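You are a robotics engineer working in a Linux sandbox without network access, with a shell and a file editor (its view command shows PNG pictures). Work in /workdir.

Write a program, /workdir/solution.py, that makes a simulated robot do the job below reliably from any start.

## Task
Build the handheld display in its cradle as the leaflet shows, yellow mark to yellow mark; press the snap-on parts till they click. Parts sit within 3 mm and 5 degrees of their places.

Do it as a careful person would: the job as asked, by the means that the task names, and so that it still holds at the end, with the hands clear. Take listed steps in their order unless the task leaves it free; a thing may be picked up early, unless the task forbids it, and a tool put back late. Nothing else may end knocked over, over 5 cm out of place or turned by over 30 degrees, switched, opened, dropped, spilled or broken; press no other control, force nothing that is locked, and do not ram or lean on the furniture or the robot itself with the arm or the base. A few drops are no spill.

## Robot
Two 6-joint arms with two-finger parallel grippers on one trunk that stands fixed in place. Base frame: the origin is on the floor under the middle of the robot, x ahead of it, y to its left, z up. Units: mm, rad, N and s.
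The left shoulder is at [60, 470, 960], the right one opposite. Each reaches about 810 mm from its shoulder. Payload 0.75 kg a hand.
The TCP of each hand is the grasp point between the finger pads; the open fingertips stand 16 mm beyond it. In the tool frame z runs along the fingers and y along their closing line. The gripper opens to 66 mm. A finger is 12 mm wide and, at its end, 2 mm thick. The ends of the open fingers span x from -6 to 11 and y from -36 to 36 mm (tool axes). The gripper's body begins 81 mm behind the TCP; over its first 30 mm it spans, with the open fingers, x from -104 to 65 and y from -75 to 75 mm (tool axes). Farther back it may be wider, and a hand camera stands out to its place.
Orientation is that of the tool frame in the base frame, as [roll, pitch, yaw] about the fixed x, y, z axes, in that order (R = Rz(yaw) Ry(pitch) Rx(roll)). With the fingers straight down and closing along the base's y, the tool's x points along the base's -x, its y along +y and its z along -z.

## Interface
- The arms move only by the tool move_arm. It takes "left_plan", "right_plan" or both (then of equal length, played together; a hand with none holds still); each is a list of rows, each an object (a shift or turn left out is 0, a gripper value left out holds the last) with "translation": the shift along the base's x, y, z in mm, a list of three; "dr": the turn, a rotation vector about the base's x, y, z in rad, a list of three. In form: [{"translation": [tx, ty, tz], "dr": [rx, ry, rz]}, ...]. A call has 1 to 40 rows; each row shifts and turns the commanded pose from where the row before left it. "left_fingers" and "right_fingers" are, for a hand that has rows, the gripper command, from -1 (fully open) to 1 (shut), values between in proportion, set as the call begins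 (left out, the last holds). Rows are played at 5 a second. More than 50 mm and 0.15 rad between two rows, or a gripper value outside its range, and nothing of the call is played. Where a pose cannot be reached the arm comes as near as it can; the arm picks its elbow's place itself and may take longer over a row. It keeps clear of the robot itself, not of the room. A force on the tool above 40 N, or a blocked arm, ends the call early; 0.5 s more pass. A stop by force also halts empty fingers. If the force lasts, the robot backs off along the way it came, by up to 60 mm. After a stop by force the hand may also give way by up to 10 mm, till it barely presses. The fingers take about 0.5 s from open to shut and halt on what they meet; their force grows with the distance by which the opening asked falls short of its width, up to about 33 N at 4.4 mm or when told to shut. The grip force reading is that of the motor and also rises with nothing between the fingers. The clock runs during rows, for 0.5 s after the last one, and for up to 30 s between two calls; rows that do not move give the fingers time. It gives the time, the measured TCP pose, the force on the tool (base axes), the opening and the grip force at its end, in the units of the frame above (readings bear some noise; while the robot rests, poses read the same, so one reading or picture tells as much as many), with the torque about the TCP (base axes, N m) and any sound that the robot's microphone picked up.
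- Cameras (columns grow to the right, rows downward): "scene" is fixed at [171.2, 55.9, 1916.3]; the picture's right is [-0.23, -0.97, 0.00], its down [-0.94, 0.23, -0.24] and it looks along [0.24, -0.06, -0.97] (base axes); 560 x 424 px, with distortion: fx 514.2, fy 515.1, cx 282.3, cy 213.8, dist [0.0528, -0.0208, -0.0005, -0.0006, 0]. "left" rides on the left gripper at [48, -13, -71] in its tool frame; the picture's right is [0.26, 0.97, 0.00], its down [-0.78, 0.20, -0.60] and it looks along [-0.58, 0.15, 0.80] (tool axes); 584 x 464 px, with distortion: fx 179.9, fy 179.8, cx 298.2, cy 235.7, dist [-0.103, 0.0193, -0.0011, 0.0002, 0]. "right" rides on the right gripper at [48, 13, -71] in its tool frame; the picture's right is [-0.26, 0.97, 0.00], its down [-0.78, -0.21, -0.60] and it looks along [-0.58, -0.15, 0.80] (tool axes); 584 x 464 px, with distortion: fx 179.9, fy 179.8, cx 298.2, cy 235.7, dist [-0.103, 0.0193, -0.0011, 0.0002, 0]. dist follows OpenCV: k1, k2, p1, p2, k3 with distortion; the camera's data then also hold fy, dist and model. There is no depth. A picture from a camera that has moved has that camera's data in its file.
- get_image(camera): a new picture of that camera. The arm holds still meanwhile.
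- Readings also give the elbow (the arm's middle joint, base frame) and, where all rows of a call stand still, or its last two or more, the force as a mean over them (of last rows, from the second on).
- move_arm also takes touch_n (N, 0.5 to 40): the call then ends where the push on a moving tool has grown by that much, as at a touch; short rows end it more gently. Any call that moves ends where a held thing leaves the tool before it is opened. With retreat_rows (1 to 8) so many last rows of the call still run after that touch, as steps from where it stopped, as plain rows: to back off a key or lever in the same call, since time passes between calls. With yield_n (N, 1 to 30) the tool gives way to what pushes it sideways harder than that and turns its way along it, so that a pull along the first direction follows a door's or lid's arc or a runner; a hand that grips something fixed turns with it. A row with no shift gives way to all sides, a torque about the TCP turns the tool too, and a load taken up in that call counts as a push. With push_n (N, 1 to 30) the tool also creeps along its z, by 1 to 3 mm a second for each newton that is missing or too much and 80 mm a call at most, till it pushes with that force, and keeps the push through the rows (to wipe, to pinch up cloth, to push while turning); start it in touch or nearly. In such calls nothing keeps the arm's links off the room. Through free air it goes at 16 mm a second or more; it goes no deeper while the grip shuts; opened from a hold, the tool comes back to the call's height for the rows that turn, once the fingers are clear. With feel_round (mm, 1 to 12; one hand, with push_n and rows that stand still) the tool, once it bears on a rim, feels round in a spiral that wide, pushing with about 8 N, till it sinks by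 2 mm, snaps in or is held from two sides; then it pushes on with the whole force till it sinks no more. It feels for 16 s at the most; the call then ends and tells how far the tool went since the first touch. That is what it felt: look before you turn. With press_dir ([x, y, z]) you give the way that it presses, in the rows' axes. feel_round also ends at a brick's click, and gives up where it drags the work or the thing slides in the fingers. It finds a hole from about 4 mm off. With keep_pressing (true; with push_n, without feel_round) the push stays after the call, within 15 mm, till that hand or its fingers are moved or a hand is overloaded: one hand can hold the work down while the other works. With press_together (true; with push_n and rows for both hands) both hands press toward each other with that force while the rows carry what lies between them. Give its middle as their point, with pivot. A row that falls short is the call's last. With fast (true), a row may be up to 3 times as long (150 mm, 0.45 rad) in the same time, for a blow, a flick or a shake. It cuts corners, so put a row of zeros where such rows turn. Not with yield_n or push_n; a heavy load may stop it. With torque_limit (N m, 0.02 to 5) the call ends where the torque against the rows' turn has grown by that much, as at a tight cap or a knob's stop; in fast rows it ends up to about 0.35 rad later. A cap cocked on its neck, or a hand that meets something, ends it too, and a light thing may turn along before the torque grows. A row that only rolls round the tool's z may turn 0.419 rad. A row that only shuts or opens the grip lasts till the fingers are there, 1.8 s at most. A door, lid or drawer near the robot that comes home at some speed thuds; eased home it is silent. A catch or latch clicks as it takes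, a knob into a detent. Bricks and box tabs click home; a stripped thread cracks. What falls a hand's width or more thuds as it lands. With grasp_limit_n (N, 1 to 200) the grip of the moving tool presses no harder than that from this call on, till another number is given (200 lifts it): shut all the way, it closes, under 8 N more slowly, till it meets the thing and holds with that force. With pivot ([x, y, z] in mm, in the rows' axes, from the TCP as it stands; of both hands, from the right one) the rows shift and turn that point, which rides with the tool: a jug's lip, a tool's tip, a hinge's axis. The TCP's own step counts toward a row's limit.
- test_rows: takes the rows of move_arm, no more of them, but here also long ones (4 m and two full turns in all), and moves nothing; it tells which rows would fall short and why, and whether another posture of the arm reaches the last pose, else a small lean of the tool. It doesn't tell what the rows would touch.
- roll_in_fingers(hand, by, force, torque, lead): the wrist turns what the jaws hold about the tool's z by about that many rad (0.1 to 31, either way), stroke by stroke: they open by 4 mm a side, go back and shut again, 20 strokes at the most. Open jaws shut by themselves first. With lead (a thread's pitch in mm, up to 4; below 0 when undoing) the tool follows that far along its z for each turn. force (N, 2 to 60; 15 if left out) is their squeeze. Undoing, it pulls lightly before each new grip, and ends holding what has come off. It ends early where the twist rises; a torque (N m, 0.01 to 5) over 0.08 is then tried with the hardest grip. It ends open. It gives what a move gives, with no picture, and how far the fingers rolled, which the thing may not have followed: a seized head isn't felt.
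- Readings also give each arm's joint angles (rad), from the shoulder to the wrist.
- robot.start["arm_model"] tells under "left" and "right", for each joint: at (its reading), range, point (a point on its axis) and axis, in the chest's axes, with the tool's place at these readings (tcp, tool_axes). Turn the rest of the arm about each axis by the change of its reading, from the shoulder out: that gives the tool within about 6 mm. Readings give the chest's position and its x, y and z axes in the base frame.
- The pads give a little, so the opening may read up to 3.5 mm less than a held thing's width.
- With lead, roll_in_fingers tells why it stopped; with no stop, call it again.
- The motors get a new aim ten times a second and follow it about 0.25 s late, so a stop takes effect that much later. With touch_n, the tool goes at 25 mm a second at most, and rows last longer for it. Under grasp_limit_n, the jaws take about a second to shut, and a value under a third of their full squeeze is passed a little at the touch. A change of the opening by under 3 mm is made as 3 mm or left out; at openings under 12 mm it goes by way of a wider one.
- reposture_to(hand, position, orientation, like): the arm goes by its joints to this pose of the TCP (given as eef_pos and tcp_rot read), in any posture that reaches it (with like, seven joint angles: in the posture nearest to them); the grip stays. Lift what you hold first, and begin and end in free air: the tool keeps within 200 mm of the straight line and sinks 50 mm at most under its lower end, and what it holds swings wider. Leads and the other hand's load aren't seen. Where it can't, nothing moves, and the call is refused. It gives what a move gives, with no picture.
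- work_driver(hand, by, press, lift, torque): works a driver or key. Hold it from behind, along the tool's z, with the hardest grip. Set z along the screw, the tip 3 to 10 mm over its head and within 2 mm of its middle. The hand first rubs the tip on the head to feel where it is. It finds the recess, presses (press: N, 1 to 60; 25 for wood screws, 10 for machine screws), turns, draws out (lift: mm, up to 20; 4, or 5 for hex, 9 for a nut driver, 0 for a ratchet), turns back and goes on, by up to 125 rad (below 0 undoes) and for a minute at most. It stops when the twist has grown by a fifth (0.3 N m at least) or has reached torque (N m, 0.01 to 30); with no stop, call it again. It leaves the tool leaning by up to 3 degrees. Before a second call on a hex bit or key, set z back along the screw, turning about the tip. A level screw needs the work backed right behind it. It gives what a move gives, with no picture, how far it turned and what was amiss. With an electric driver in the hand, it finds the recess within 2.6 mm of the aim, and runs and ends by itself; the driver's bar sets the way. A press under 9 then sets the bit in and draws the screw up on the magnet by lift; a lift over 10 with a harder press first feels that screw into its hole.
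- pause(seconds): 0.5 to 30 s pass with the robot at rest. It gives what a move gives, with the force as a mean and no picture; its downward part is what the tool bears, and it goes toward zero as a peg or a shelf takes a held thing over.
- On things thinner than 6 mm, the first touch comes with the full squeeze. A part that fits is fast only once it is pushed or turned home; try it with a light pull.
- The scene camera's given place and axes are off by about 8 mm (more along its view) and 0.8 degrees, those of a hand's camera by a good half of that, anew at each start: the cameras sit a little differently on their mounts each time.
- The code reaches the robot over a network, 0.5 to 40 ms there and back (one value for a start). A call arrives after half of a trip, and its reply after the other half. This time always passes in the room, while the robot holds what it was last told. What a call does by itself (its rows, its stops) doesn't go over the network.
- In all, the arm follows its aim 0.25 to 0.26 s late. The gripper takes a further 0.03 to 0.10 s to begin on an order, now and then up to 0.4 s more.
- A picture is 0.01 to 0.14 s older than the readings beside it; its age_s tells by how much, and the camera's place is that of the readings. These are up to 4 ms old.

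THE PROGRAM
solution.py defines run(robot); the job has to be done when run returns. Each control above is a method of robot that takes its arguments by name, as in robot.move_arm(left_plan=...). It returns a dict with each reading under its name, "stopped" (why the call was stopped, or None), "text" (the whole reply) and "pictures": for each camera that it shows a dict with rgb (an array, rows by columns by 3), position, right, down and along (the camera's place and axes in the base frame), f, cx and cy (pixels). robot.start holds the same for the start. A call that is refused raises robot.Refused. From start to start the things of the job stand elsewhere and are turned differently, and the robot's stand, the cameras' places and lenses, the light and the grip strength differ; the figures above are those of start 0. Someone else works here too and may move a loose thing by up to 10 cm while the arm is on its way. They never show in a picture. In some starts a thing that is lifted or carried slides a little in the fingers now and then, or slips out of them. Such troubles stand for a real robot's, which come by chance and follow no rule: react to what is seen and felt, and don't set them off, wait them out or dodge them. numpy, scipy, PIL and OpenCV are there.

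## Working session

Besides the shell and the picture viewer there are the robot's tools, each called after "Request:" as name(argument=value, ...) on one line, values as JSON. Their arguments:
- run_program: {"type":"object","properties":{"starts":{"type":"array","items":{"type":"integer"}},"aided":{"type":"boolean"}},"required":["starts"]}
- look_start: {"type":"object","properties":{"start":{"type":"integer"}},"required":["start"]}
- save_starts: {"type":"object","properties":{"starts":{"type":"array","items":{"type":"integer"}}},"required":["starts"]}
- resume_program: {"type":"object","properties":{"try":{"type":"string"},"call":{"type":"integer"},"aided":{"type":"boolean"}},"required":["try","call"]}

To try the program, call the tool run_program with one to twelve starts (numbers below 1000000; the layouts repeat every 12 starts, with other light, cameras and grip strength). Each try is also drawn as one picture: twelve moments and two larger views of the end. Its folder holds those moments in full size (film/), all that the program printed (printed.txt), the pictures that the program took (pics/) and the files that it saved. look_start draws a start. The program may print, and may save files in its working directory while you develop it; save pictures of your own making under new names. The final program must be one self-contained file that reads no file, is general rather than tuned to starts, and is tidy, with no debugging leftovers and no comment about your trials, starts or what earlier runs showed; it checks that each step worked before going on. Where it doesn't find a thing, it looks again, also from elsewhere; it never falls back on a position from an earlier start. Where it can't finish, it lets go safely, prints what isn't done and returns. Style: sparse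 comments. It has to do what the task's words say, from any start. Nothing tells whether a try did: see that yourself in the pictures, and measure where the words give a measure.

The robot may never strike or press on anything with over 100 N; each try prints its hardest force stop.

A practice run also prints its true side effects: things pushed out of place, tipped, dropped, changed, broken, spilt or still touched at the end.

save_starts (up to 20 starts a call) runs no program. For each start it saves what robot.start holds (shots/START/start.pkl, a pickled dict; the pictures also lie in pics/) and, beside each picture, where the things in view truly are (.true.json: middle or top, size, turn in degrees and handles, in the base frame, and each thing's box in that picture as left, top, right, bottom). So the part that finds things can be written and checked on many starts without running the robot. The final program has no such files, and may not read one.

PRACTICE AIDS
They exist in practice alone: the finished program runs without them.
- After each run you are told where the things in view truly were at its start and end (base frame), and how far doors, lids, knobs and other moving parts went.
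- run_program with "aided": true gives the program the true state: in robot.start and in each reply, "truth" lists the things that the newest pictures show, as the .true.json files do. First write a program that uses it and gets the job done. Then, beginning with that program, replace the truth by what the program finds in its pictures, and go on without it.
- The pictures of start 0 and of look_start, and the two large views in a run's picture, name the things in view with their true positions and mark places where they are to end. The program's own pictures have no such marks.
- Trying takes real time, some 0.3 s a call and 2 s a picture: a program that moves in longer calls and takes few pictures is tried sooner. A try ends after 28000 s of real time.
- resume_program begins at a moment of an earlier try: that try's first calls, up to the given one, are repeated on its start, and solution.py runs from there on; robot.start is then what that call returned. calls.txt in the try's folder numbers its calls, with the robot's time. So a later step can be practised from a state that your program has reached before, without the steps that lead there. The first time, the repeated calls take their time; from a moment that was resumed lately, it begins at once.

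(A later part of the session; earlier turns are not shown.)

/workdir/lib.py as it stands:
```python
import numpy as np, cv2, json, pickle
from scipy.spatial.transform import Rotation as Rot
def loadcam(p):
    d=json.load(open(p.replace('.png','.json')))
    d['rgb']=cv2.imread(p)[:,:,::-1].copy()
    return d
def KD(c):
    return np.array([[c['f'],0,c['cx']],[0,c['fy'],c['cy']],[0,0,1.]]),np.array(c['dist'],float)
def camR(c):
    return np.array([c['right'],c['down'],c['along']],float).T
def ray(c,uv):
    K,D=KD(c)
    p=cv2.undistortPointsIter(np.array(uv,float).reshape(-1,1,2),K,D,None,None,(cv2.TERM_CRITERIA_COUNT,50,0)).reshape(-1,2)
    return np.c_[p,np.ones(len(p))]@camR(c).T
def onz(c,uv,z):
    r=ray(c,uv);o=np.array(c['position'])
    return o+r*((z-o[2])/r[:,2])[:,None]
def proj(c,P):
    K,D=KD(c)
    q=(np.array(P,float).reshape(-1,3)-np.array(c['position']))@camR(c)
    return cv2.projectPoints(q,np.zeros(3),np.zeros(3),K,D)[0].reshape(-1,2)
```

Request:
run_program(starts=[0], aided=true)

```text
start 0: the program ran to its end; ended at 21 s after 18 calls; force stops 0; side effects: none; picture: runs/003_start0/film.png
truly, at the start (base frame, mm): back shell middle [356.0, -126.0, 752.0], turned -111.0 degrees; round speaker middle [441.0, -402.0, 745.0], turned -122.0 degrees; white spacer middle [631.0, -244.0, 752.0], turned -87.0 degrees; white spacer middle [634.0, -296.0, 752.0], turned -87.0 degrees; white spacer middle [636.0, -348.0, 752.0], turned -87.0 degrees; white spacer middle [639.0, -400.0, 752.0], turned -87.0 degrees; circuit board middle [342.0, 342.0, 771.0], turned -100.0 degrees; light guide middle [434.0, 365.0, 758.0], turned -105.0 degrees; diffuser middle [414.0, 275.0, 757.0], turned -102.0 degrees; black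 screen middle [395.0, 185.0, 758.0], turned -99.0 degrees; battery middle [372.0, -347.0, 745.0], turned -84.0 degrees; backlight frame middle [311.0, 200.0, 763.0], turned -102.0 degrees; steel bezel middle [497.0, 257.0, 756.0], turned -102.0 degrees; front cover middle [475.0, -222.0, 751.0], turned -102.0 degrees; red key cap middle [681.0, -241.0, 752.0], turned -87.0 degrees; yellow key cap middle [684.0, -293.0, 752.0], turned -87.0 degrees
truly, at the end (base frame, mm): back shell middle [356.0, -126.0, 752.0], turned -111.0 degrees; round speaker middle [441.0, -402.0, 745.0], turned -122.0 degrees; white spacer middle [631.0, -244.0, 752.0], turned -87.0 degrees; white spacer middle [634.0, -296.0, 752.0], turned -87.0 degrees; white spacer middle [636.0, -348.0, 752.0], turned -87.0 degrees; white spacer middle [639.0, -400.0, 752.0], turned -87.0 degrees; circuit board middle [342.0, 342.0, 771.0], turned -100.0 degrees; light guide middle [434.0, 365.0, 758.0], turned -105.0 degrees; diffuser middle [414.0, 275.0, 757.0], turned -102.0 degrees; black screen middle [395.0, 185.0, 758.0], turned -99.0 degrees; battery middle [372.0, -347.0, 745.0], turned -84.0 degrees; backlight frame middle [311.0, 200.0, 763.0], turned -102.0 degrees; steel bezel middle [497.0, 257.0, 756.0], turned -102.0 degrees; front cover middle [475.0, -222.0, 751.0], turned -102.0 degrees; red key cap middle [681.0, -241.0, 752.0], turned -87.0 degrees; yellow key cap middle [684.0, -293.0, 752.0], turned -87.0 degrees
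.0, 200.0, 763.0], 'size': [68.0, 46.0, 12.0], 'yaw': -102.0, 'tilt': 0, 'foot_top_z': [757.0, 769.0]}, {'name': 'steel bezel', 'centre': [497.0, 257.0, 756.0], 'size': [72.0, 50.0, 5.0], 'yaw': -102.0, 'tilt': 0, 'foot_top_z': [753.0, 758.0]}, {'name': 'front cover', 'centre': [475.0, -222.0, 751.0], 'size': [150.0, 58.0, 22.0], 'yaw': -102.0, 'tilt': 0, 'foot_top_z': [740.0, 762.0]}, {'name': 'red key cap', 'centre': [681.0, -241.0, 752.0], 'size': [13.0, 13.0, 12.0], 'yaw': -87.0, 'tilt': 0, 'foot_top_z': [746.0, 758.0]}, {'name': 'yellow key cap', 'centre': [684.0, -293.0, 752.0], 'size': [13.0, 13.0, 12.0], 'yaw': -87.0, 'tilt': 0, 'foot_top_z': [746.0, 758.0]}]
left goal [729.2 213.  953. ] err [-21.3  -3.8   5. ] [-0.79  2.01 -0.54] None 3.4 []
taken
clock: 3.4
left_eef_pos: [707.9, 209.2, 958.0]
left_tcp_rot: [-3.124, 0.663, -3.14]
left_contact_force: [-5.7, 3.1, -0.1]
left_ft_torque: [-0.04, 0.0, 0.02]
left_gripper_width: 66.0
left_grip_force: 0.0
left_joint angles: [0.456, 1.075, 0.0, 0.276, -0.279, 1.187, 0.475]
left_elbow: [321.8, 340.9, 1049.9]
left hand out of reach, approached as far as the arm can: row 14 (row 14: the arm is stretched; short by 21.0 mm and 0.035 rad)
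right_eef_pos: [302.3, -742.8, 1072.3]
right_tcp_rot: [3.115, -0.025, -3.141]
right_contact_force: [1.0, -0.4, 1.1]
right_ft_torque: [0.04, 0.11, -0.02]
right_gripper_width: 66.0
right_grip_force: 0.0
right_joint angles: [-0.843, 0.044, 0.0, 1.478, -0.002, 1.656, -0.843]
right_elbow: [108.0, -524.0, 1257.1]
left joints allow a turn about the tool's z of: [3.491, -2.618]
chest position: [-0.2, -0.1, 960.1]
chest axes: [[1.0, 0.0, 0.0], [0.0, 1.0, 0.0], [0.0, 0.0, 1.0]]
dict_keys(['stopped', 'text', 'taken', 'truth', 'pictures'])
left goal [679.2 213.  866.4] err [ -6.1   4.2 -32.1] [1.53 2.86 0.02] None 4.7 []
left goal [679.2  93.  866.4] err [ 6.2 27.4 26.3] [-1.04 -2.81 -0.04] None 6.1 []
left goal [729.2  93.  953. ] err [-45.   28.4 -66.6] [-0.45 -2.11  0.09] None 6.8 []
left goal [ 350  300 1000] err [ 2.8 -3.5  3. ] [-0.09 -0.    0.03] None 10.3 []
right goal [ 400 -300 1000] err [-2.4 -3.4  3.2] [-1.07  0.52 -0.02] None 14.0 []
right goal [729.2 -83.  953. ] err [-97.2 -62.1   5.4] [-0.71 12.32  0.17] None 16.5 []
right goal [679.2 -83.  866.4] err [-35.8 -46.4  64.1] [-0.66  8.49 -0.08] None 17.4 []
right goal [669.2   7.  849.1] err [ -25.6 -134.6   79.9] [-0.61  8.31 -0.05] None 18.2 []
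right goal [ 400 -300 1000] err [ 2.7  3.5 -2.3] [-0.32  0.17  0.03] None 21.0 []
```

```bash
cd /workdir; ls -R runs/003_start0 | head -60; head -c 700 runs/003_start0/printed.txt; cut -c1-250 runs/003_start0/calls.txt
```

```text
runs/003_start0:
calls.txt
film
film.png
pics
printed.txt
solution.py

runs/003_start0/film:
00_0s.png
01_0s.png
02_6s.png
03_6s.png
04_14s.png
05_14s.png
06_21s.png
07_21s.png
08_21s.png
09_21s.png
10_21s.png
11_21s.png

runs/003_start0/pics:
000_left.json
000_left.png
000_right.json
000_right.png
000_scene.json
000_scene.png
002_left.json
002_left.png
004_left.json
004_left.png
007_left.json
007_left.png
009_left.json
009_left.png
014_right.json
014_right.png
016_right.json
016_right.png
018_right.json
018_right.png
021_scene.json
021_scene.png
/workdir/runs/003_start0 ['.link', 'solution.py', 'printed.txt', 'pics'] solution.py
['Refused', 'start']
[{'name': 'back shell', 'centre': [356.0, -126.0, 752.0], 'size': [150.0, 58.0, 24.0], 'yaw': -111.0, 'tilt': 0, 'foot_top_z': [740.0, 764.0]}, {'name': 'round speaker', 'centre': [441.0, -402.0, 745.0], 'size': [28.0, 28.0, 10.0], 'yaw': -122.0, 'tilt': 0, 'foot_top_z': [740.0, 750.0]}, {'name': 'white spacer', 'centre': [631.0, -244.0, 752.0], 'size': [12.0, 12.0, 13.0], 'yaw': -87.0, 'tilt': 0, 'foot_top_z': [746.0, 759.0]}, {'name': 'white spacer', 'centre': [634.0, -296.0, 752.0], 'size': [12.0, 12.0, 13.0], 'yaw': -87.0, 'tilt': 0, 'foot_top_z': [746.0, 759.0]}, {'name': 'white spa1 3.4 s move_arm
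2 3.4 s get_image
3 4.7 s move_arm
4 4.7 s get_image
5 6.1 s move_arm
6 6.1 s get_image
7 6.8 s move_arm
8 6.8 s get_image
9 10.3 s move_arm
10 14.0 s move_arm
11 16.5 s move_arm
12 16.5 s get_image
13 17.4 s move_arm
14 17.5 s get_image
15 18.2 s move_arm
16 18.2 s get_image
17 21.0 s move_arm
18 21.0 s get_image
```

View /workdir/runs/003_start0/film.png

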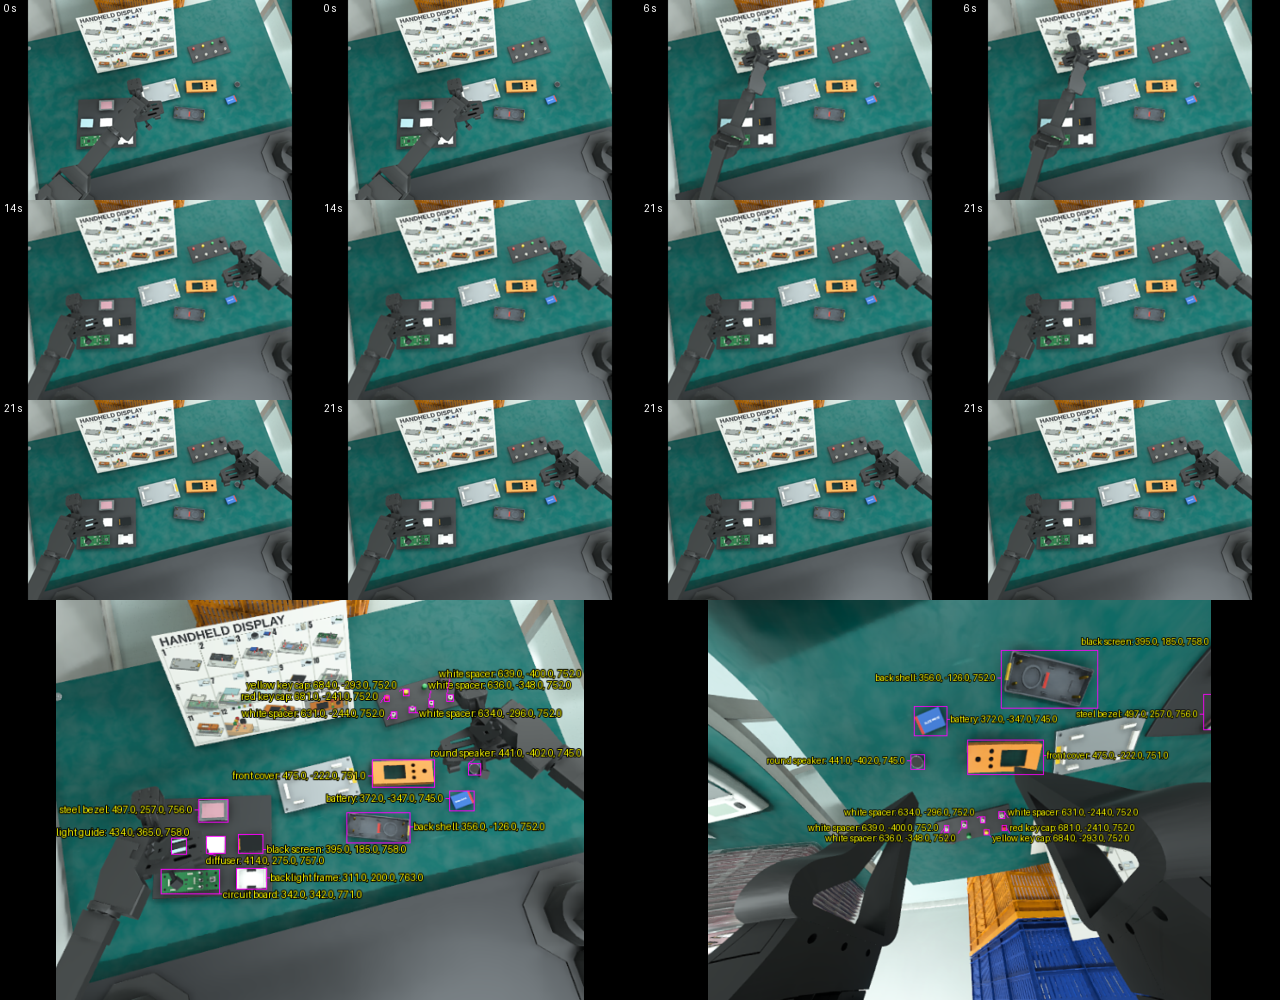

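```bash
cd /workdir; python3 -c "
import cv2,numpy as np
d='runs/003_start0/pics/'
ims=[cv2.imread(d+n+'.png')[::-1,::-1] for n in ['002_left','004_left','007_left','009_left','016_right','018_right']]
cv2.imwrite('tmp/a.png',np.vstack([np.hstack(ims[0:3]),np.hstack(ims[3:6])]))
"
```

```text
(no output)
```

View /workdir/tmp/a.png

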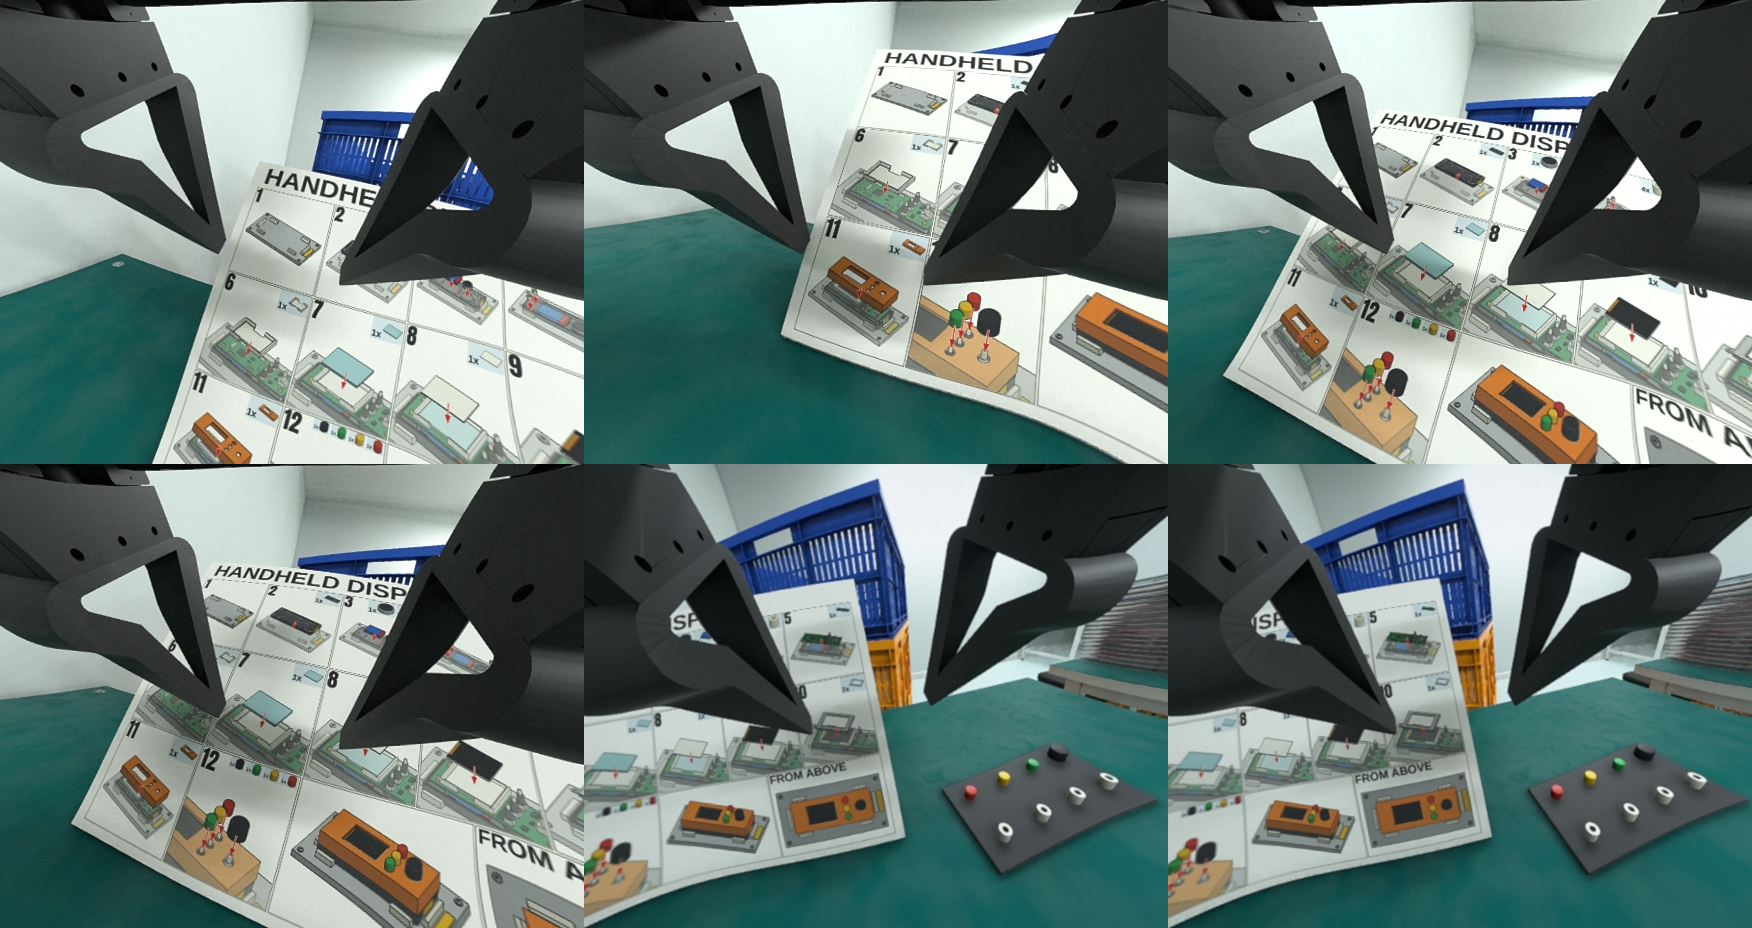

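```bash
cd /workdir
cat > devlog.py <<'EOF'
import pickle as _pk
class Log:
    def __init__(s,robot):
        s.r=robot; s.start=robot.start; s.Refused=robot.Refused; s.f=open('log.pkl','wb'); s.n=0; s.tag=''
        s.put('start',{},robot.start)
    def put(s,name,k,r):
        _pk.dump((s.n,name,s.tag,k,r),s.f); s.f.flush(); s.n+=1
    def __getattr__(s,name):
        def call(**k):
            r=getattr(s.r,name)(**k); s.put(name,k,r); return r
        return call
EOF
cat >> lib.py <<'EOF'
import glob
def rundir(n):
    return sorted(glob.glob('/workdir/runs/%03d_*'%n))[0] if isinstance(n,int) else n
def loadlog(n):
    out=[]
    with open(rundir(n)+'/log.pkl','rb') as f:
        while True:
            try: out.append(pickle.load(f))
            except Exception: break
    return out
def Rm(rpy): return Rot.from_euler('xyz',rpy).as_matrix()
def sheet(ims,cols,path,scale=1):
    ims=[cv2.resize(i,None,fx=scale,fy=scale,interpolation=cv2.INTER_CUBIC) if scale!=1 else i for i in ims]
    h=max(i.shape[0] for i in ims);w=max(i.shape[1] for i in ims)
    rows=(len(ims)+cols-1)//cols
    o=np.zeros((rows*h,cols*w,3),np.uint8)
    for k,i in enumerate(ims): o[k//cols*h:k//cols*h+i.shape[0],k%cols*w:k%cols*w+i.shape[1]]=i
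    cv2.imwrite(path,o[:,:,::-1])
EOF
cat > exp1.py <<'EOF'
import numpy as np
from scipy.spatial.transform import Rotation as Rot
def Rm(rpy): return Rot.from_euler('xyz',rpy).as_matrix()
DOWN=np.diag([-1.,1,-1])
def toolR(az,tilt):
    # az: direction (deg) of the side on which the hand camera stands; tilt>0: fingers lean toward that side
    return Rot.from_euler('z',az+180,degrees=True).as_matrix()@Rot.from_euler('y',tilt,degrees=True).as_matrix()@DOWN
def run(robot):
    robot=Log(robot)
    S={'r':robot.start}
    def pose(h): return np.array(S['r'][h+'_eef_pos']),Rm(S['r'][h+'_tcp_rot'])
    C={h:pose(h) for h in('left','right')}
    def goto(h,p,R,hold=0,**k):
        p0,R0=C[h]
        d=np.array(p)-p0; w=Rot.from_matrix(R@R0.T).as_rotvec()
        n=int(max(np.linalg.norm(d)/30,np.linalg.norm(w)/0.1))+1
        r=robot.move_arm(**{h+'_plan':[{'translation':(d/n).tolist(),'dr':(w/n).tolist()}]*n+[{}]*hold},**k)
        S['r']=r; C[h]=(np.array(p,float),R)
        p1,R1=pose(h)
        print(h,'goal',np.round(p,1),'err',np.round(p1-p,1),np.round(np.degrees(Rot.from_matrix(R1@R.T).as_rotvec()),2),r['stopped'],r['clock'],r[h+'_contact_force'],'REACH' if 'reach' in r['text'] else '')
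        return r
    goto('left',[350,300,950],toolR(-130,10))
    goto('right',[400,-300,950],toolR(180,0))
    goto('right',[400,-300,950],toolR(100,20))
    R=toolR(90,25)
    p=np.array([480,-60,850.])
    goto('right',p,R)
    for k in range(2): goto('right',p,R)
    for ax in range(3):
        for sg in (1,-1):
            for k in range(7):
                p[ax]+=sg*1.0
                goto('right',p,R)
    for k in range(3):
        p[0]+=10; goto('right',p,R)
    for k in range(3):
        p[0]-=10; goto('right',p,R,hold=3)
EOF
cat devlog.py exp1.py > solution.py
```

```text
(no output)
```

Request:
run_program(starts=[0])

```text
start 0: the program ran to its end; ended at 50 s after 54 calls; force stops 0; side effects: none; picture: runs/004_start0/film.png
truly, at the start (base frame, mm): back shell middle [356.0, -126.0, 752.0], turned -111.0 degrees; round speaker middle [441.0, -402.0, 745.0], turned -122.0 degrees; white spacer middle [631.0, -244.0, 752.0], turned -87.0 degrees; white spacer middle [634.0, -296.0, 752.0], turned -87.0 degrees; white spacer middle [636.0, -348.0, 752.0], turned -87.0 degrees; white spacer middle [639.0, -400.0, 752.0], turned -87.0 degrees; circuit board middle [342.0, 342.0, 771.0], turned -100.0 degrees; light guide middle [434.0, 365.0, 758.0], turned -105.0 degrees; diffuser middle [414.0, 275.0, 757.0], turned -102.0 degrees; black screen middle [395.0, 185.0, 758.0], turned -99.0 degrees; battery middle [372.0, -347.0, 745.0], turned -84.0 degrees; backlight frame middle [311.0, 200.0, 763.0], turned -102.0 degrees; steel bezel middle [497.0, 257.0, 756.0], turned -102.0 degrees; front cover middle [475.0, -222.0, 751.0], turned -102.0 degrees; red key cap middle [681.0, -241.0, 752.0], turned -87.0 degrees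; yellow key cap middle [684.0, -293.0, 752.0], turned -87.0 degrees
truly, at the end (base frame, mm): back shell middle [356.0, -126.0, 752.0], turned -111.0 degrees; round speaker middle [441.0, -402.0, 745.0], turned -122.0 degrees; white spacer middle [631.0, -244.0, 752.0], turned -87.0 degrees; white spacer middle [634.0, -296.0, 752.0], turned -87.0 degrees; white spacer middle [636.0, -348.0, 752.0], turned -87.0 degrees; white spacer middle [639.0, -400.0, 752.0], turned -87.0 degrees; circuit board middle [342.0, 342.0, 771.0], turned -100.0 degrees; light guide middle [434.0, 365.0, 758.0], turned -105.0 degrees; diffuser middle [414.0, 275.0, 757.0], turned -102.0 degrees; black screen middle [395.0, 185.0, 758.0], turned -99.0 degrees; battery middle [372.0, -347.0, 745.0], turned -84.0 degrees; backlight frame middle [311.0, 200.0, 763.0], turned -102.0 degrees; steel bezel middle [497.0, 257.0, 756.0], turned -102.0 degrees; front cover middle [475.0, -222.0, 751.0], turned -102.0 degrees; red key cap middle [681.0, -241.0, 752.0], turned -87.0 degrees; yellow key cap middle [684.0, -293.0, 752.0], turned -87.0 degrees
ne 30.1 [-3.0, -1.9, 0.8] 
right goal [480. -56. 850.] err [-1.8 -0.3 -3.5] [-1.39  1.55  0.42] None 30.8 [1.8, 1.9, 1.5] 
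right goal [480. -57. 850.] err [-1.9  0.5 -3.7] [-1.39  1.65  0.36] None 31.5 [2.8, 2.1, 0.0] 
right goal [480. -58. 850.] err [-2.2  1.  -4.2] [-1.39  1.65  0.47] None 32.2 [2.9, 3.2, 1.6] 
right goal [480. -59. 850.] err [-2.3  0.3 -5.5] [-1.56  1.76  0.4 ] None 33.0 [3.9, 3.3, 0.2] 
right goal [480. -60. 850.] err [-3.5 -0.1 -8.2] [-1.9   2.13  0.56] None 33.7 [4.7, 4.8, 0.8] 
right goal [480. -60. 851.] err [-3.5 -0.4 -9.5] [-1.9   2.13  0.44] None 34.4 [0.3, 0.1, -0.8] 
right goal [480. -60. 852.] err [ -4.2  -0.8 -10.9] [-1.96  2.19  0.47] None 35.1 [5.9, 4.8, -0.2] 
right goal [480. -60. 853.] err [ -4.1  -1.1 -12. ] [-1.96  2.19  0.47] None 35.8 [1.0, 1.0, -1.6] 
right goal [480. -60. 854.] err [ -4.   -1.2 -13. ] [-1.96  2.19  0.35] None 36.5 [4.5, 4.0, -0.7] 
right goal [480. -60. 855.] err [ -4.   -1.3 -13.9] [-1.96  2.19  0.35] None 37.3 [2.5, 2.8, -1.6] 
right goal [480. -60. 856.] err [ -4.8  -1.5 -15. ] [-2.07  2.35  0.42] None 38.0 [-4.1, -2.5, -0.9] 
right goal [480. -60. 857.] err [ -4.9  -1.5 -15.7] [-2.13  2.5   0.49] None 38.7 [-4.8, -4.3, -2.2] 
right goal [480. -60. 856.] err [ -4.8  -1.5 -14.5] [-2.13  2.5   0.49] None 39.4 [1.9, 1.7, -1.2] 
right goal [480. -60. 855.] err [ -4.5  -1.7 -13.3] [-2.07  2.5   0.43] None 40.1 [2.2, 2.5, -1.3] 
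right goal [480. -60. 854.] err [ -4.4  -1.7 -12.3] [-2.07  2.5   0.43] None 40.9 [1.9, 2.3, 0.1] 
right goal [480. -60. 853.] err [ -4.1  -1.7 -11.2] [-2.01  2.4   0.5 ] None 41.6 [3.2, 2.6, -0.6] 
right goal [480. -60. 852.] err [ -3.6  -1.2 -10.2] [-1.9   2.19  0.35] None 42.3 [5.4, 3.8, 0.3] 
right goal [480. -60. 851.] err [-3.5 -1.2 -9.3] [-1.9   2.08  0.42] None 43.0 [5.9, 4.1, 0.6] 
right goal [480. -60. 850.] err [-3.3 -1.1 -8.4] [-1.9   2.03  0.51] None 43.7 [0.3, 0.6, -0.3] 
right goal [490. -60. 850.] err [-4.3 -0.3 -2.8] [-1.27  1.65  0.36] None 44.5 [-9.4, -7.0, -0.2] 
right goal [500. -60. 850.] err [-4.6 -0.5 -2.9] [-1.27  1.65  0.41] None 45.2 [-10.2, -6.6, -0.4] 
right goal [510. -60. 850.] err [-4.3 -0.6 -4.6] [-1.28  1.65  0.53] None 45.9 [-11.0, -6.9, 0.2] 
right goal [500. -60. 850.] err [ -2.8  -5.7 -22.3] [-2.45  3.04  0.25] None 47.2 [10.3, 7.1, -1.0] 
right goal [490. -60. 850.] err [ -4.2  -6.4 -27. ] [-2.73  3.31  0.25] None 48.5 [12.0, 8.5, -2.4] 
right goal [480. -60. 850.] err [ -3.5  -5.6 -27.2] [-2.73  3.26  0.22] None 49.9 [10.9, 8.0, -2.3]
```

```bash
cd /workdir; cat $(ls -d runs/* | tail -1)/printed.txt
```

```text
left goal [350 300 950] err [-1.8 -0.6  0. ] [ 0.96  0.2  -0.54] None 2.4 [7.8, -3.4, -0.1] 
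right goal [ 400 -300  950] err [-4.4 -4.   2.2] [-1.12  0.4  -0.09] None 6.1 [-5.6, -3.1, -0.3] 
right goal [ 400 -300  950] err [-1.5  0.2 -7.7] [-1.69  2.65  0.83] None 9.6 [7.5, 2.7, -0.4] 
right goal [480. -60. 850.] err [-5.3 -2.8 -2.6] [-1.28  1.39  0.41] None 12.1 [-8.7, -7.9, 0.6] 
right goal [480. -60. 850.] err [-4.2 -2.  -2.4] [-1.16  1.29  0.36] None 12.8 [-9.3, -6.7, 0.3] 
right goal [480. -60. 850.] err [-4.2 -1.9 -2.4] [-1.16  1.29  0.36] None 13.6 [-8.6, -7.3, 0.8] 
right goal [481. -60. 850.] err [-4.9 -1.  -3.3] [-1.28  1.39  0.53] None 14.3 [-9.4, -6.6, 0.3] 
right goal [482. -60. 850.] err [-5.4 -0.5 -3.3] [-1.28  1.39  0.64] None 15.0 [-9.6, -6.1, 0.5] 
right goal [483. -60. 850.] err [-5.  -0.1 -3.1] [-1.17  1.34  0.62] None 15.7 [-10.5, -6.5, 0.5] 
right goal [484. -60. 850.] err [-5.  -0.6 -3.2] [-1.17  1.34  0.62] None 16.4 [-10.3, -6.7, 0.0] 
right goal [485. -60. 850.] err [-4.3 -0.5 -3.3] [-1.17  1.34  0.62] None 17.1 [-10.1, -6.1, 0.0] 
right goal [486. -60. 850.] err [-4.9 -0.5 -3.5] [-1.28  1.39  0.64] None 17.9 [-9.9, -5.9, 0.0] 
right goal [487. -60. 850.] err [-5.8 -0.5 -3.5] [-1.28  1.39  0.64] None 18.6 [-9.7, -6.3, 1.0] 
right goal [486. -60. 850.] err [-4.8 -0.6 -3.6] [-1.28  1.39  0.64] None 19.3 [-4.0, -3.4, 0.7] 
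right goal [485. -60. 850.] err [-3.8 -0.6 -3.6] [-1.28  1.39  0.64] None 20.0 [-4.5, -3.0, 0.5] 
right goal [484. -60. 850.] err [-2.8 -0.7 -3.6] [-1.28  1.39  0.64] None 20.8 [-4.4, -3.0, -0.4] 
right goal [483. -60. 850.] err [-1.8 -0.7 -3.7] [-1.28  1.39  0.64] None 21.5 [-0.1, -0.7, 0.8] 
right goal [482. -60. 850.] err [-1.6 -1.4 -5.5] [-1.45  1.65  0.64] None 22.2 [5.5, 2.8, 1.3] 
right goal [481. -60. 850.] err [-1.6 -2.6 -7.7] [-1.62  1.71  0.55] None 22.9 [6.6, 3.4, 1.1] 
right goal [480. -60. 850.] err [-2.1 -3.1 -9.9] [-1.79  1.92  0.58] None 23.6 [5.5, 2.8, 0.4] 
right goal [480. -59. 850.] err [ -2.3  -4.  -10. ] [-1.79  1.92  0.58] None 24.3 [2.5, 1.3, 0.9] 
right goal [480. -58. 850.] err [ -2.6  -4.2 -10. ] [-1.79  2.02  0.51] None 25.1 [-1.7, -2.1, -0.5] 
right goal [480. -57. 850.] err [ -3.4  -4.8 -10. ] [-1.79  2.02  0.51] None 25.8 [-1.9, -1.4, -0.1] 
right goal [480. -56. 850.] err [-3.4 -5.6 -9.9] [-1.79  2.03  0.4 ] None 26.5 [-6.4, -5.1, -0.3] 
right goal [480. -55. 850.] err [-2.3 -5.1 -8. ] [-1.62  1.82  0.31] None 27.2 [-7.4, -5.4, -0.2] 
right goal [480. -54. 850.] err [-2.5 -3.6 -5.9] [-1.5   1.66  0.35] None 27.9 [-7.6, -7.2, -0.1] 
right goal [480. -53. 850.] err [-1.6 -3.4 -3.4] [-1.39  1.55  0.19] None 28.6 [-8.9, -8.2, -0.3] 
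right goal [480. -54. 850.] err [-1.8 -2.3 -3.4] [-1.39  1.66  0.24] None 29.4 [-9.6, -6.8, 0.7] 
right goal [480. -55. 850.] err [-1.8 -1.3 -3.4] [-1.39  1.66  0.24] None 30.1 [-3.0, -1.9, 0.8] 
right goal [480. -56. 850.] err [-1.8 -0.3 -3.5] [-1.39  1.55  0.42] None 30.8 [1.8, 1.9, 1.5] 
right goal [480. -57. 850.] err [-1.9  0.5 -3.7] [-1.39  1.65  0.36] None 31.5 [2.8, 2.1, 0.0] 
right goal [480. -58. 850.] err [-2.2  1.  -4.2] [-1.39  1.65  0.47] None 32.2 [2.9, 3.2, 1.6] 
right goal [480. -59. 850.] err [-2.3  0.3 -5.5] [-1.56  1.76  0.4 ] None 33.0 [3.9, 3.3, 0.2] 
right goal [480. -60. 850.] err [-3.5 -0.1 -8.2] [-1.9   2.13  0.56] None 33.7 [4.7, 4.8, 0.8] 
right goal [480. -60. 851.] err [-3.5 -0.4 -9.5] [-1.9   2.13  0.44] None 34.4 [0.3, 0.1, -0.8] 
right goal [480. -60. 852.] err [ -4.2  -0.8 -10.9] [-1.96  2.19  0.47] None 35.1 [5.9, 4.8, -0.2] 
right goal [480. -60. 853.] err [ -4.1  -1.1 -12. ] [-1.96  2.19  0.47] None 35.8 [1.0, 1.0, -1.6] 
right goal [480. -60. 854.] err [ -4.   -1.2 -13. ] [-1.96  2.19  0.35] None 36.5 [4.5, 4.0, -0.7] 
right goal [480. -60. 855.] err [ -4.   -1.3 -13.9] [-1.96  2.19  0.35] None 37.3 [2.5, 2.8, -1.6] 
right goal [480. -60. 856.] err [ -4.8  -1.5 -15. ] [-2.07  2.35  0.42] None 38.0 [-4.1, -2.5, -0.9] 
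right goal [480. -60. 857.] err [ -4.9  -1.5 -15.7] [-2.13  2.5   0.49] None 38.7 [-4.8, -4.3, -2.2] 
right goal [480. -60. 856.] err [ -4.8  -1.5 -14.5] [-2.13  2.5   0.49] None 39.4 [1.9, 1.7, -1.2] 
right goal [480. -60. 855.] err [ -4.5  -1.7 -13.3] [-2.07  2.5   0.43] None 40.1 [2.2, 2.5, -1.3] 
right goal [480. -60. 854.] err [ -4.4  -1.7 -12.3] [-2.07  2.5   0.43] None 40.9 [1.9, 2.3, 0.1] 
right goal [480. -60. 853.] err [ -4.1  -1.7 -11.2] [-2.01  2.4   0.5 ] None 41.6 [3.2, 2.6, -0.6] 
right goal [480. -60. 852.] err [ -3.6  -1.2 -10.2] [-1.9   2.19  0.35] None 42.3 [5.4, 3.8, 0.3] 
right goal [480. -60. 851.] err [-3.5 -1.2 -9.3] [-1.9   2.08  0.42] None 43.0 [5.9, 4.1, 0.6] 
right goal [480. -60. 850.] err [-3.3 -1.1 -8.4] [-1.9   2.03  0.51] None 43.7 [0.3, 0.6, -0.3] 
right goal [490. -60. 850.] err [-4.3 -0.3 -2.8] [-1.27  1.65  0.36] None 44.5 [-9.4, -7.0, -0.2] 
right goal [500. -60. 850.] err [-4.6 -0.5 -2.9] [-1.27  1.65  0.41] None 45.2 [-10.2, -6.6, -0.4] 
right goal [510. -60. 850.] err [-4.3 -0.6 -4.6] [-1.28  1.65  0.53] None 45.9 [-11.0, -6.9, 0.2] 
right goal [500. -60. 850.] err [ -2.8  -5.7 -22.3] [-2.45  3.04  0.25] None 47.2 [10.3, 7.1, -1.0] 
right goal [490. -60. 850.] err [ -4.2  -6.4 -27. ] [-2.73  3.31  0.25] None 48.5 [12.0, 8.5, -2.4] 
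right goal [480. -60. 850.] err [ -3.5  -5.6 -27.2] [-2.73  3.26  0.22] None 49.9 [10.9, 8.0, -2.3] 
```

```bash
cd /workdir; cat > kin.py <<'EOF'
import numpy as np
from scipy.spatial.transform import Rotation as Rot
IDX=[0,1,3,4,5,6]
class Kin:
    def __init__(s,start,h):
        m=start['arm_model'][h]
        o=np.array(start['chest position']); 
        s.at=np.array(m['at'])[IDX]; s.pt=np.array(m['point'])[IDX]+np.array([0,0,960.]); ax=np.array(m['axis'])[IDX]
        s.ax=ax/np.linalg.norm(ax,axis=1)[:,None]
        s.tcp=np.array(m['tcp'])+np.array([0,0,960.]); s.R=Rot.from_matrix(np.array(m['tool_axes']).T).as_matrix()
        s.rng=np.array(m['range'])[IDX]
    def fk(s,q,jac=False):
        R=np.eye(3);t=np.zeros(3);A=[];P=[]
        for i in range(6):
            A.append(R@s.ax[i]);P.append(R@s.pt[i]+t)
            r=Rot.from_rotvec(s.ax[i]*(q[i]-s.at[i])).as_matrix()
            t=R@(s.pt[i]-r@s.pt[i])+t;R=R@r
        p=R@s.tcp+t
        if jac: return p,R@s.R,np.array([np.r_[np.cross(a,p-c),a] for a,c in zip(A,P)]).T
        return p,R@s.R
    def ik(s,p,R,q):
        q=np.array(q,float)
        for _ in range(30):
            p1,R1,J=s.fk(q,True)
            e=np.r_[p-p1,Rot.from_matrix(R@R1.T).as_rotvec()]
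            d=np.linalg.solve(J,e); q+=d*min(1,0.3/np.abs(d).max()) if np.abs(d).max()>0 else 0
            if np.abs(d).max()<1e-7:break
        return q
EOF
python3 -c "
from lib import *; from kin import *
np.set_printoptions(precision=1,suppress=True,linewidth=200)
L=loadlog(4); st=L[0][4]; k=Kin(st,'right')
p=np.array(st['right_eef_pos']);R=Rm(st['right_tcp_rot'])
print(k.fk(k.at)[0]-p)
for n,name,tag,a,r in L[1:]:
    if 'right_plan' not in a: continue
    for row in a['right_plan']:
        p=p+np.array(row.get('translation',[0,0,0]));R=Rot.from_rotvec(row.get('dr',[0,0,0])).as_matrix()@R
    q=np.array(r['right_joint angles'])[IDX]
    qm=k.ik(np.array(r['right_eef_pos']),Rm(r['right_tcp_rot']),q)
    qc=k.ik(p,R,q)
    J=k.fk(q,True)[2]; tau=J.T@np.r_[np.array(r['right_contact_force'])/1000,r['right_ft_torque']]
    print(n,q*1000,'c-m',(qc-q)*1000,'tau',np.round(tau*10))
"
```

```text
[ 0.1 -0.1 -0.2]
2 [ 466.  117. 1791.  -14. 1250.  473.] c-m [ -2.1  11.2  -8.2  14.3 -18.7 -10.1] tau [-1.  4. 22.  0. 15.  0.]
3 [ 293.  140. 1836.  358. 1204. 1548.] c-m [ -9.  -39.   26.2  21.7 -38.  -17.5] tau [ -2.   2. -22.   2. -14.  -1.]
4 [ 661.  766. 1162.  405. 1009. 2047.] c-m [ -1.7  -3.1   1.9  10.4 -31.2 -11.1] tau [ 2.  8. 30. -3. 20. -0.]
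5 [ 661.  768. 1155.  403. 1009. 2049.] c-m [ -1.7  -5.1   8.9  12.4 -31.2 -13.1] tau [ 9.  9. 30. -1. 20.  0.]
6 [ 661.  770. 1155.  403. 1009. 2049.] c-m [ -1.7  -7.1   8.9  12.4 -31.2 -13.1] tau [ 4.  6. 28. -2. 19.  0.]
7 [ 661.  775. 1147.  403. 1014. 2049.] c-m [ -2.8  -9.1  11.3  11.9 -33.4 -13. ] tau [10.  9. 30. -1. 20.  0.]
8 [ 661.  778. 1141.  403. 1018. 2049.] c-m [ -4.   -9.2  11.7  11.5 -34.5 -12.9] tau [13.  8. 29. -0. 20.  0.]
9 [ 661.  782. 1133.  403. 1021. 2049.] c-m [ -5.1 -10.2  14.1  11.  -34.6 -12.8] tau [15.  9. 31.  0. 22.  0.]
10 [ 660.  785. 1127.  403. 1023. 2049.] c-m [ -5.2 -10.2  14.4  10.6 -33.7 -12.7] tau [13. 12. 33. -0. 22.  0.]
11 [ 658.  791. 1119.  401. 1028. 2049.] c-m [ -4.4 -13.2  16.7  12.1 -35.8 -12.6] tau [14. 12. 31.  0. 21.  1.]
12 [ 658.  792. 1115.  401. 1031. 2049.] c-m [ -5.5 -11.1  14.9  11.6 -35.9 -12.4] tau [15. 11. 30.  1. 20.  0.]
13 [ 658.  792. 1114.  401. 1031. 2049.] c-m [ -6.6  -8.1  10.1  11.2 -33.  -12.3] tau [12.  5. 27. -0. 20.  0.]
14 [ 656.  792. 1114.  401. 1031. 2049.] c-m [ -3.5 -11.1  15.9  11.6 -35.9 -12.4] tau [ 1.  0. 11. -1.  8.  0.]
15 [ 656.  792. 1114.  401. 1031. 2049.] c-m [ -2.4 -14.2  21.7  12.1 -38.8 -12.6] tau [ 5.  2. 12. -0.  9.  0.]
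16 [ 656.  792. 1114.  401. 1031. 2049.] c-m [ -1.2 -17.2  27.4  12.6 -41.7 -12.7] tau [ 5.  7. 15. -0.  9.  0.]
17 [ 656.  794. 1114.  401. 1031. 2049.] c-m [ -0.1 -22.2  33.1  13.  -44.6 -12.8] tau [-3. -4. -1. -0.  0.  0.]
18 [ 656.  794. 1119.  401. 1030. 2049.] c-m [  1.  -25.2  33.7  13.5 -46.5 -12.9] tau [-10. -13. -20.   1. -11.  -0.]
19 [ 656.  794. 1126.  401. 1028. 2049.] c-m [  2.2 -28.1  32.3  13.9 -47.4 -13. ] tau [-12. -13. -23.   0. -13.   0.]
20 [ 658.  794. 1133.  401. 1025. 2049.] c-m [  1.3 -31.1  30.9  14.4 -47.2 -13.1] tau [-10.  -7. -17.   0. -10.   0.]
21 [ 658.  792. 1133.  401. 1023. 2049.] c-m [  2.8 -26.8  26.6  13.5 -43.9 -10.6] tau [-4. -7. -9.  1. -4. -0.]
22 [ 660.  792. 1133.  401. 1023. 2051.] c-m [  2.3 -24.5  22.2  12.6 -42.6 -10. ] tau [-2.  6.  9. -1.  5.  0.]
23 [ 661.  792. 1133.  401. 1023. 2053.] c-m [  2.8 -22.2  17.9  11.7 -41.2  -9.5] tau [ 3.  4.  8. -0.  6. -0.]
24 [ 661.  794. 1133.  401. 1023. 2054.] c-m [  4.3 -21.9  13.5  10.8 -39.9  -8. ] tau [ 5. 11. 24. -2. 16.  0.]
25 [ 663.  794. 1127.  400. 1023. 2058.] c-m [  3.7 -19.5  15.   10.9 -38.5  -9.5] tau [ 7. 11. 26. -1. 16.  0.]
26 [ 667.  794. 1121.  398. 1025. 2063.] c-m [  1.2 -17.2  16.6  12.  -39.2 -11.9] tau [ 0. 11. 28. -3. 18.  0.]
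27 [ 667.  794. 1112.  398. 1030. 2068.] c-m [  2.7 -14.8  21.1  11.1 -42.8 -14.4] tau [ 2. 14. 33. -4. 21.  0.]
28 [ 667.  794. 1110.  398. 1031. 2068.] c-m [  1.2 -17.2  27.6  12.  -45.2 -16.9] tau [10.  7. 29. -1. 20.  0.]
29 [ 667.  794. 1110.  398. 1031. 2068.] c-m [ -0.3 -19.5  32.   12.9 -46.5 -19.5] tau [ 4. -1.  7.  1.  6.  0.]
30 [ 667.  794. 1110.  398. 1031. 2065.] c-m [ -1.7 -21.9  36.5  13.8 -47.9 -19. ] tau [  0. -12. -13.   2.  -6.   0.]
31 [ 667.  794. 1110.  398. 1031. 2065.] c-m [ -3.2 -24.2  40.9  14.7 -49.2 -21.5] tau [ -3.  -5. -11.   0.  -8.   0.]
32 [ 667.  794. 1112.  398. 1031. 2065.] c-m [ -4.7 -26.5  43.2  15.6 -50.6 -24. ] tau [  1. -14. -17.   3.  -8.   0.]
33 [ 665.  794. 1117.  398. 1031. 2061.] c-m [ -4.2 -28.8  42.6  16.5 -51.9 -22.6] tau [ -2.  -7. -15.   1. -10.  -0.]
34 [ 663.  794. 1124.  398. 1031. 2059.] c-m [ -3.7 -31.1  39.9  17.4 -53.2 -23.1] tau [  1. -11. -20.   3. -11.  -0.]
35 [ 663.  794. 1126.  398. 1031. 2059.] c-m [ -3.7 -32.5  37.   16.7 -51.1 -22. ] tau [-1.  3.  1. -1. -1. -1.]
36 [ 663.  794. 1127.  398. 1031. 2059.] c-m [ -3.7 -33.8  35.   16.1 -48.9 -20.8] tau [ -4.  -7. -21.   2. -14.  -0.]
37 [ 663.  794. 1127.  398. 1031. 2059.] c-m [ -3.7 -35.2  34.   15.5 -46.8 -19.7] tau [-0.  7.  0. -1. -3. -0.]
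38 [ 663.  794. 1127.  398. 1031. 2059.] c-m [ -3.7 -36.5  33.   14.8 -44.6 -18.6] tau [ -2.  -4. -16.   1. -12.  -0.]
39 [ 663.  794. 1127.  398. 1031. 2059.] c-m [ -3.7 -37.9  32.   14.2 -42.5 -17.4] tau [ 1.  3. -7.  1. -8. -0.]
40 [ 661.  794. 1127.  398. 1035. 2059.] c-m [ -1.7 -39.2  31.   13.6 -44.3 -16.3] tau [ 6.  9. 15. -1.  8. -0.]
41 [ 661.  794. 1127.  398. 1037. 2061.] c-m [ -1.7 -40.6  30.   13.  -44.2 -17.2] tau [ 1. 18. 24. -3. 11. -0.]
42 [ 661.  794. 1127.  398. 1037. 2061.] c-m [ -1.7 -39.2  31.   13.6 -46.3 -18.3] tau [-0.  5. -3. -0. -4. -0.]
43 [ 661.  794. 1127.  398. 1037. 2061.] c-m [ -1.7 -37.9  32.   14.2 -48.5 -19.4] tau [ 2.  5. -4.  0. -5. -0.]
44 [ 661.  794. 1127.  398. 1037. 2061.] c-m [ -1.7 -36.5  33.   14.8 -50.6 -20.6] tau [ 3. -3. -7.  2. -4. -0.]
45 [ 661.  792. 1127.  398. 1035. 2059.] c-m [ -1.7 -33.2  34.   15.5 -50.8 -19.7] tau [-2.  1. -8.  0. -6.  0.]
46 [ 661.  792. 1127.  398. 1031. 2059.] c-m [ -1.7 -31.8  35.   16.1 -48.9 -20.8] tau [ -5.  -7. -18.   1. -11.  -0.]
47 [ 661.  792. 1127.  398. 1030. 2058.] c-m [ -1.7 -30.5  36.   16.7 -50.1 -21. ] tau [ -6. -10. -21.   1. -12.  -1.]
48 [ 661.  792. 1127.  400. 1028. 2056.] c-m [ -1.7 -29.1  36.9  15.4 -50.2 -20.1] tau [ 2.  2.  1. -0.  1. -0.]
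49 [ 653.  808. 1082.  400. 1051. 2056.] c-m [ -5.  -14.8  24.5  10.8 -44.1 -18.8] tau [ 8. 13. 31. -2. 21.  0.]
50 [ 641.  841. 1019.  396. 1082. 2056.] c-m [ -4.  -15.5  25.9  10.2 -44.1 -16.4] tau [12. 14. 32. -1. 22.  0.]
51 [ 630.  880.  953.  393. 1114. 2058.] c-m [ -3.7 -19.7  25.3   8.5 -42.7 -14.9] tau [14. 12. 31. -0. 23.  0.]
52 [ 634.  880. 1007.  393. 1087. 2056.] c-m [  3.  -54.5  37.9  13.2 -49.1 -16.4] tau [-10.  -9. -30.   0. -22.  -0.]
53 [ 644.  853. 1073.  396. 1054. 2053.] c-m [  4.  -59.8  33.5  14.8 -47.1 -15.8] tau [-11.  -4. -33.   0. -26.  -0.]
54 [ 656.  826. 1127.  401. 1023. 2053.] c-m [  3.3 -63.1  36.9  14.4 -45.2 -17.1] tau [-10.  -3. -31.   1. -24.  -1.]
```

```bash
cd /workdir; cat > exp2.py <<'EOF'
def Rm(rpy): return Rot.from_euler('xyz',rpy).as_matrix()
DOWN=np.diag([-1.,1,-1])
def toolR(az,tilt):
    return Rot.from_euler('z',az+180,degrees=True).as_matrix()@Rot.from_euler('y',tilt,degrees=True).as_matrix()@DOWN
def run(robot):
    robot=Log(robot)
    S={'r':robot.start}
    def pose(h): return np.array(S['r'][h+'_eef_pos']),Rm(S['r'][h+'_tcp_rot'])
    C={h:pose(h) for h in('left','right')}
    def goto(h,p,R,hold=0,**k):
        p0,R0=C[h]
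        d=np.array(p)-p0; w=Rot.from_matrix(R@R0.T).as_rotvec()
        n=int(max(np.linalg.norm(d)/30,np.linalg.norm(w)/0.1))+1
        r=robot.move_arm(**{h+'_plan':[{'translation':(d/n).tolist(),'dr':(w/n).tolist()}]*n+[{}]*hold},**k)
        S['r']=r; C[h]=(np.array(p,float),R)
        if 'reach' in r['text'] or r['stopped']: print(h,p,'REACH',r['stopped']); C[h]=pose(h)
        return r
    def look(h,tag,x,y,z,az,tilt,clear=32):
        R=toolR(az,tilt)
        t=np.array([x,y,z])
        p=t-R@np.array([-.55,.15 if h=='left' else -.15,.82])*(clear+16)/0.9
        goto(h,p+[0,0,10],R,hold=1)
        e=p-pose(h)[0]
        goto(h,C[h][0]+e,R,hold=1)
        robot.tag=tag
        robot.get_image(camera=h)
    goto('left',[300,300,950],toolR(-150,0))
    goto('right',[400,-300,950],toolR(180,0))
    goto('right',[400,-300,900],toolR(100,20))
    for az,tilt in ((90,30),(170,-20)):
        look('right','cradle',505,-50,750,az,tilt)
        look('right','cradle',490,0,750,az,tilt*1.1)
        goto('right',[400,-200,900],toolR(az,tilt))
        look('right','shell',345,-155,764,az,tilt)
        look('right','shell',365,-95,764,az,tilt)
        look('right','cover',470,-240,762,az,tilt)
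        look('right','battery',372,-347,750,az,tilt)
        look('right','speaker',441,-402,750,az,tilt)
        goto('right',[450,-350,900],toolR(az,tilt))
    look('right','small',640,-290,760,180,-30)
    look('right','small',650,-380,760,180,-30)
    goto('right',[450,-450,900],toolR(180,-20))
    goto('right',[350,-550,950],toolR(180,0))
    for az,tilt in ((-100,28),(-170,-20)):
        goto('left',[340,300,900],toolR(az,tilt))
        look('left','board',336,310,786,az,tilt,20)
        look('left','board',346,370,786,az,tilt,20)
        look('left','guide',434,365,765,az,tilt)
        look('left','diffuser',414,275,765,az,tilt)
        look('left','bezel',497,257,765,az,tilt)
        look('left','screen',395,185,765,az,tilt)
        look('left','frame',311,200,769,az,tilt)
        goto('left',[340,300,900],toolR(az,tilt))
    goto('left',[340,300,900],toolR(-240,-35))
    look('left','board',346,370,775,-240,-35,30)
    look('left','frame',311,200,769,-240,-35,25)
    look('left','screen',395,185,765,-240,-35,25)
    look('left','bezel',497,257,765,-240,-35,25)
    goto('left',[340,300,950],toolR(-200,0))
EOF
cat devlog.py kin.py exp2.py > solution.py
```

```text
(no output)
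```

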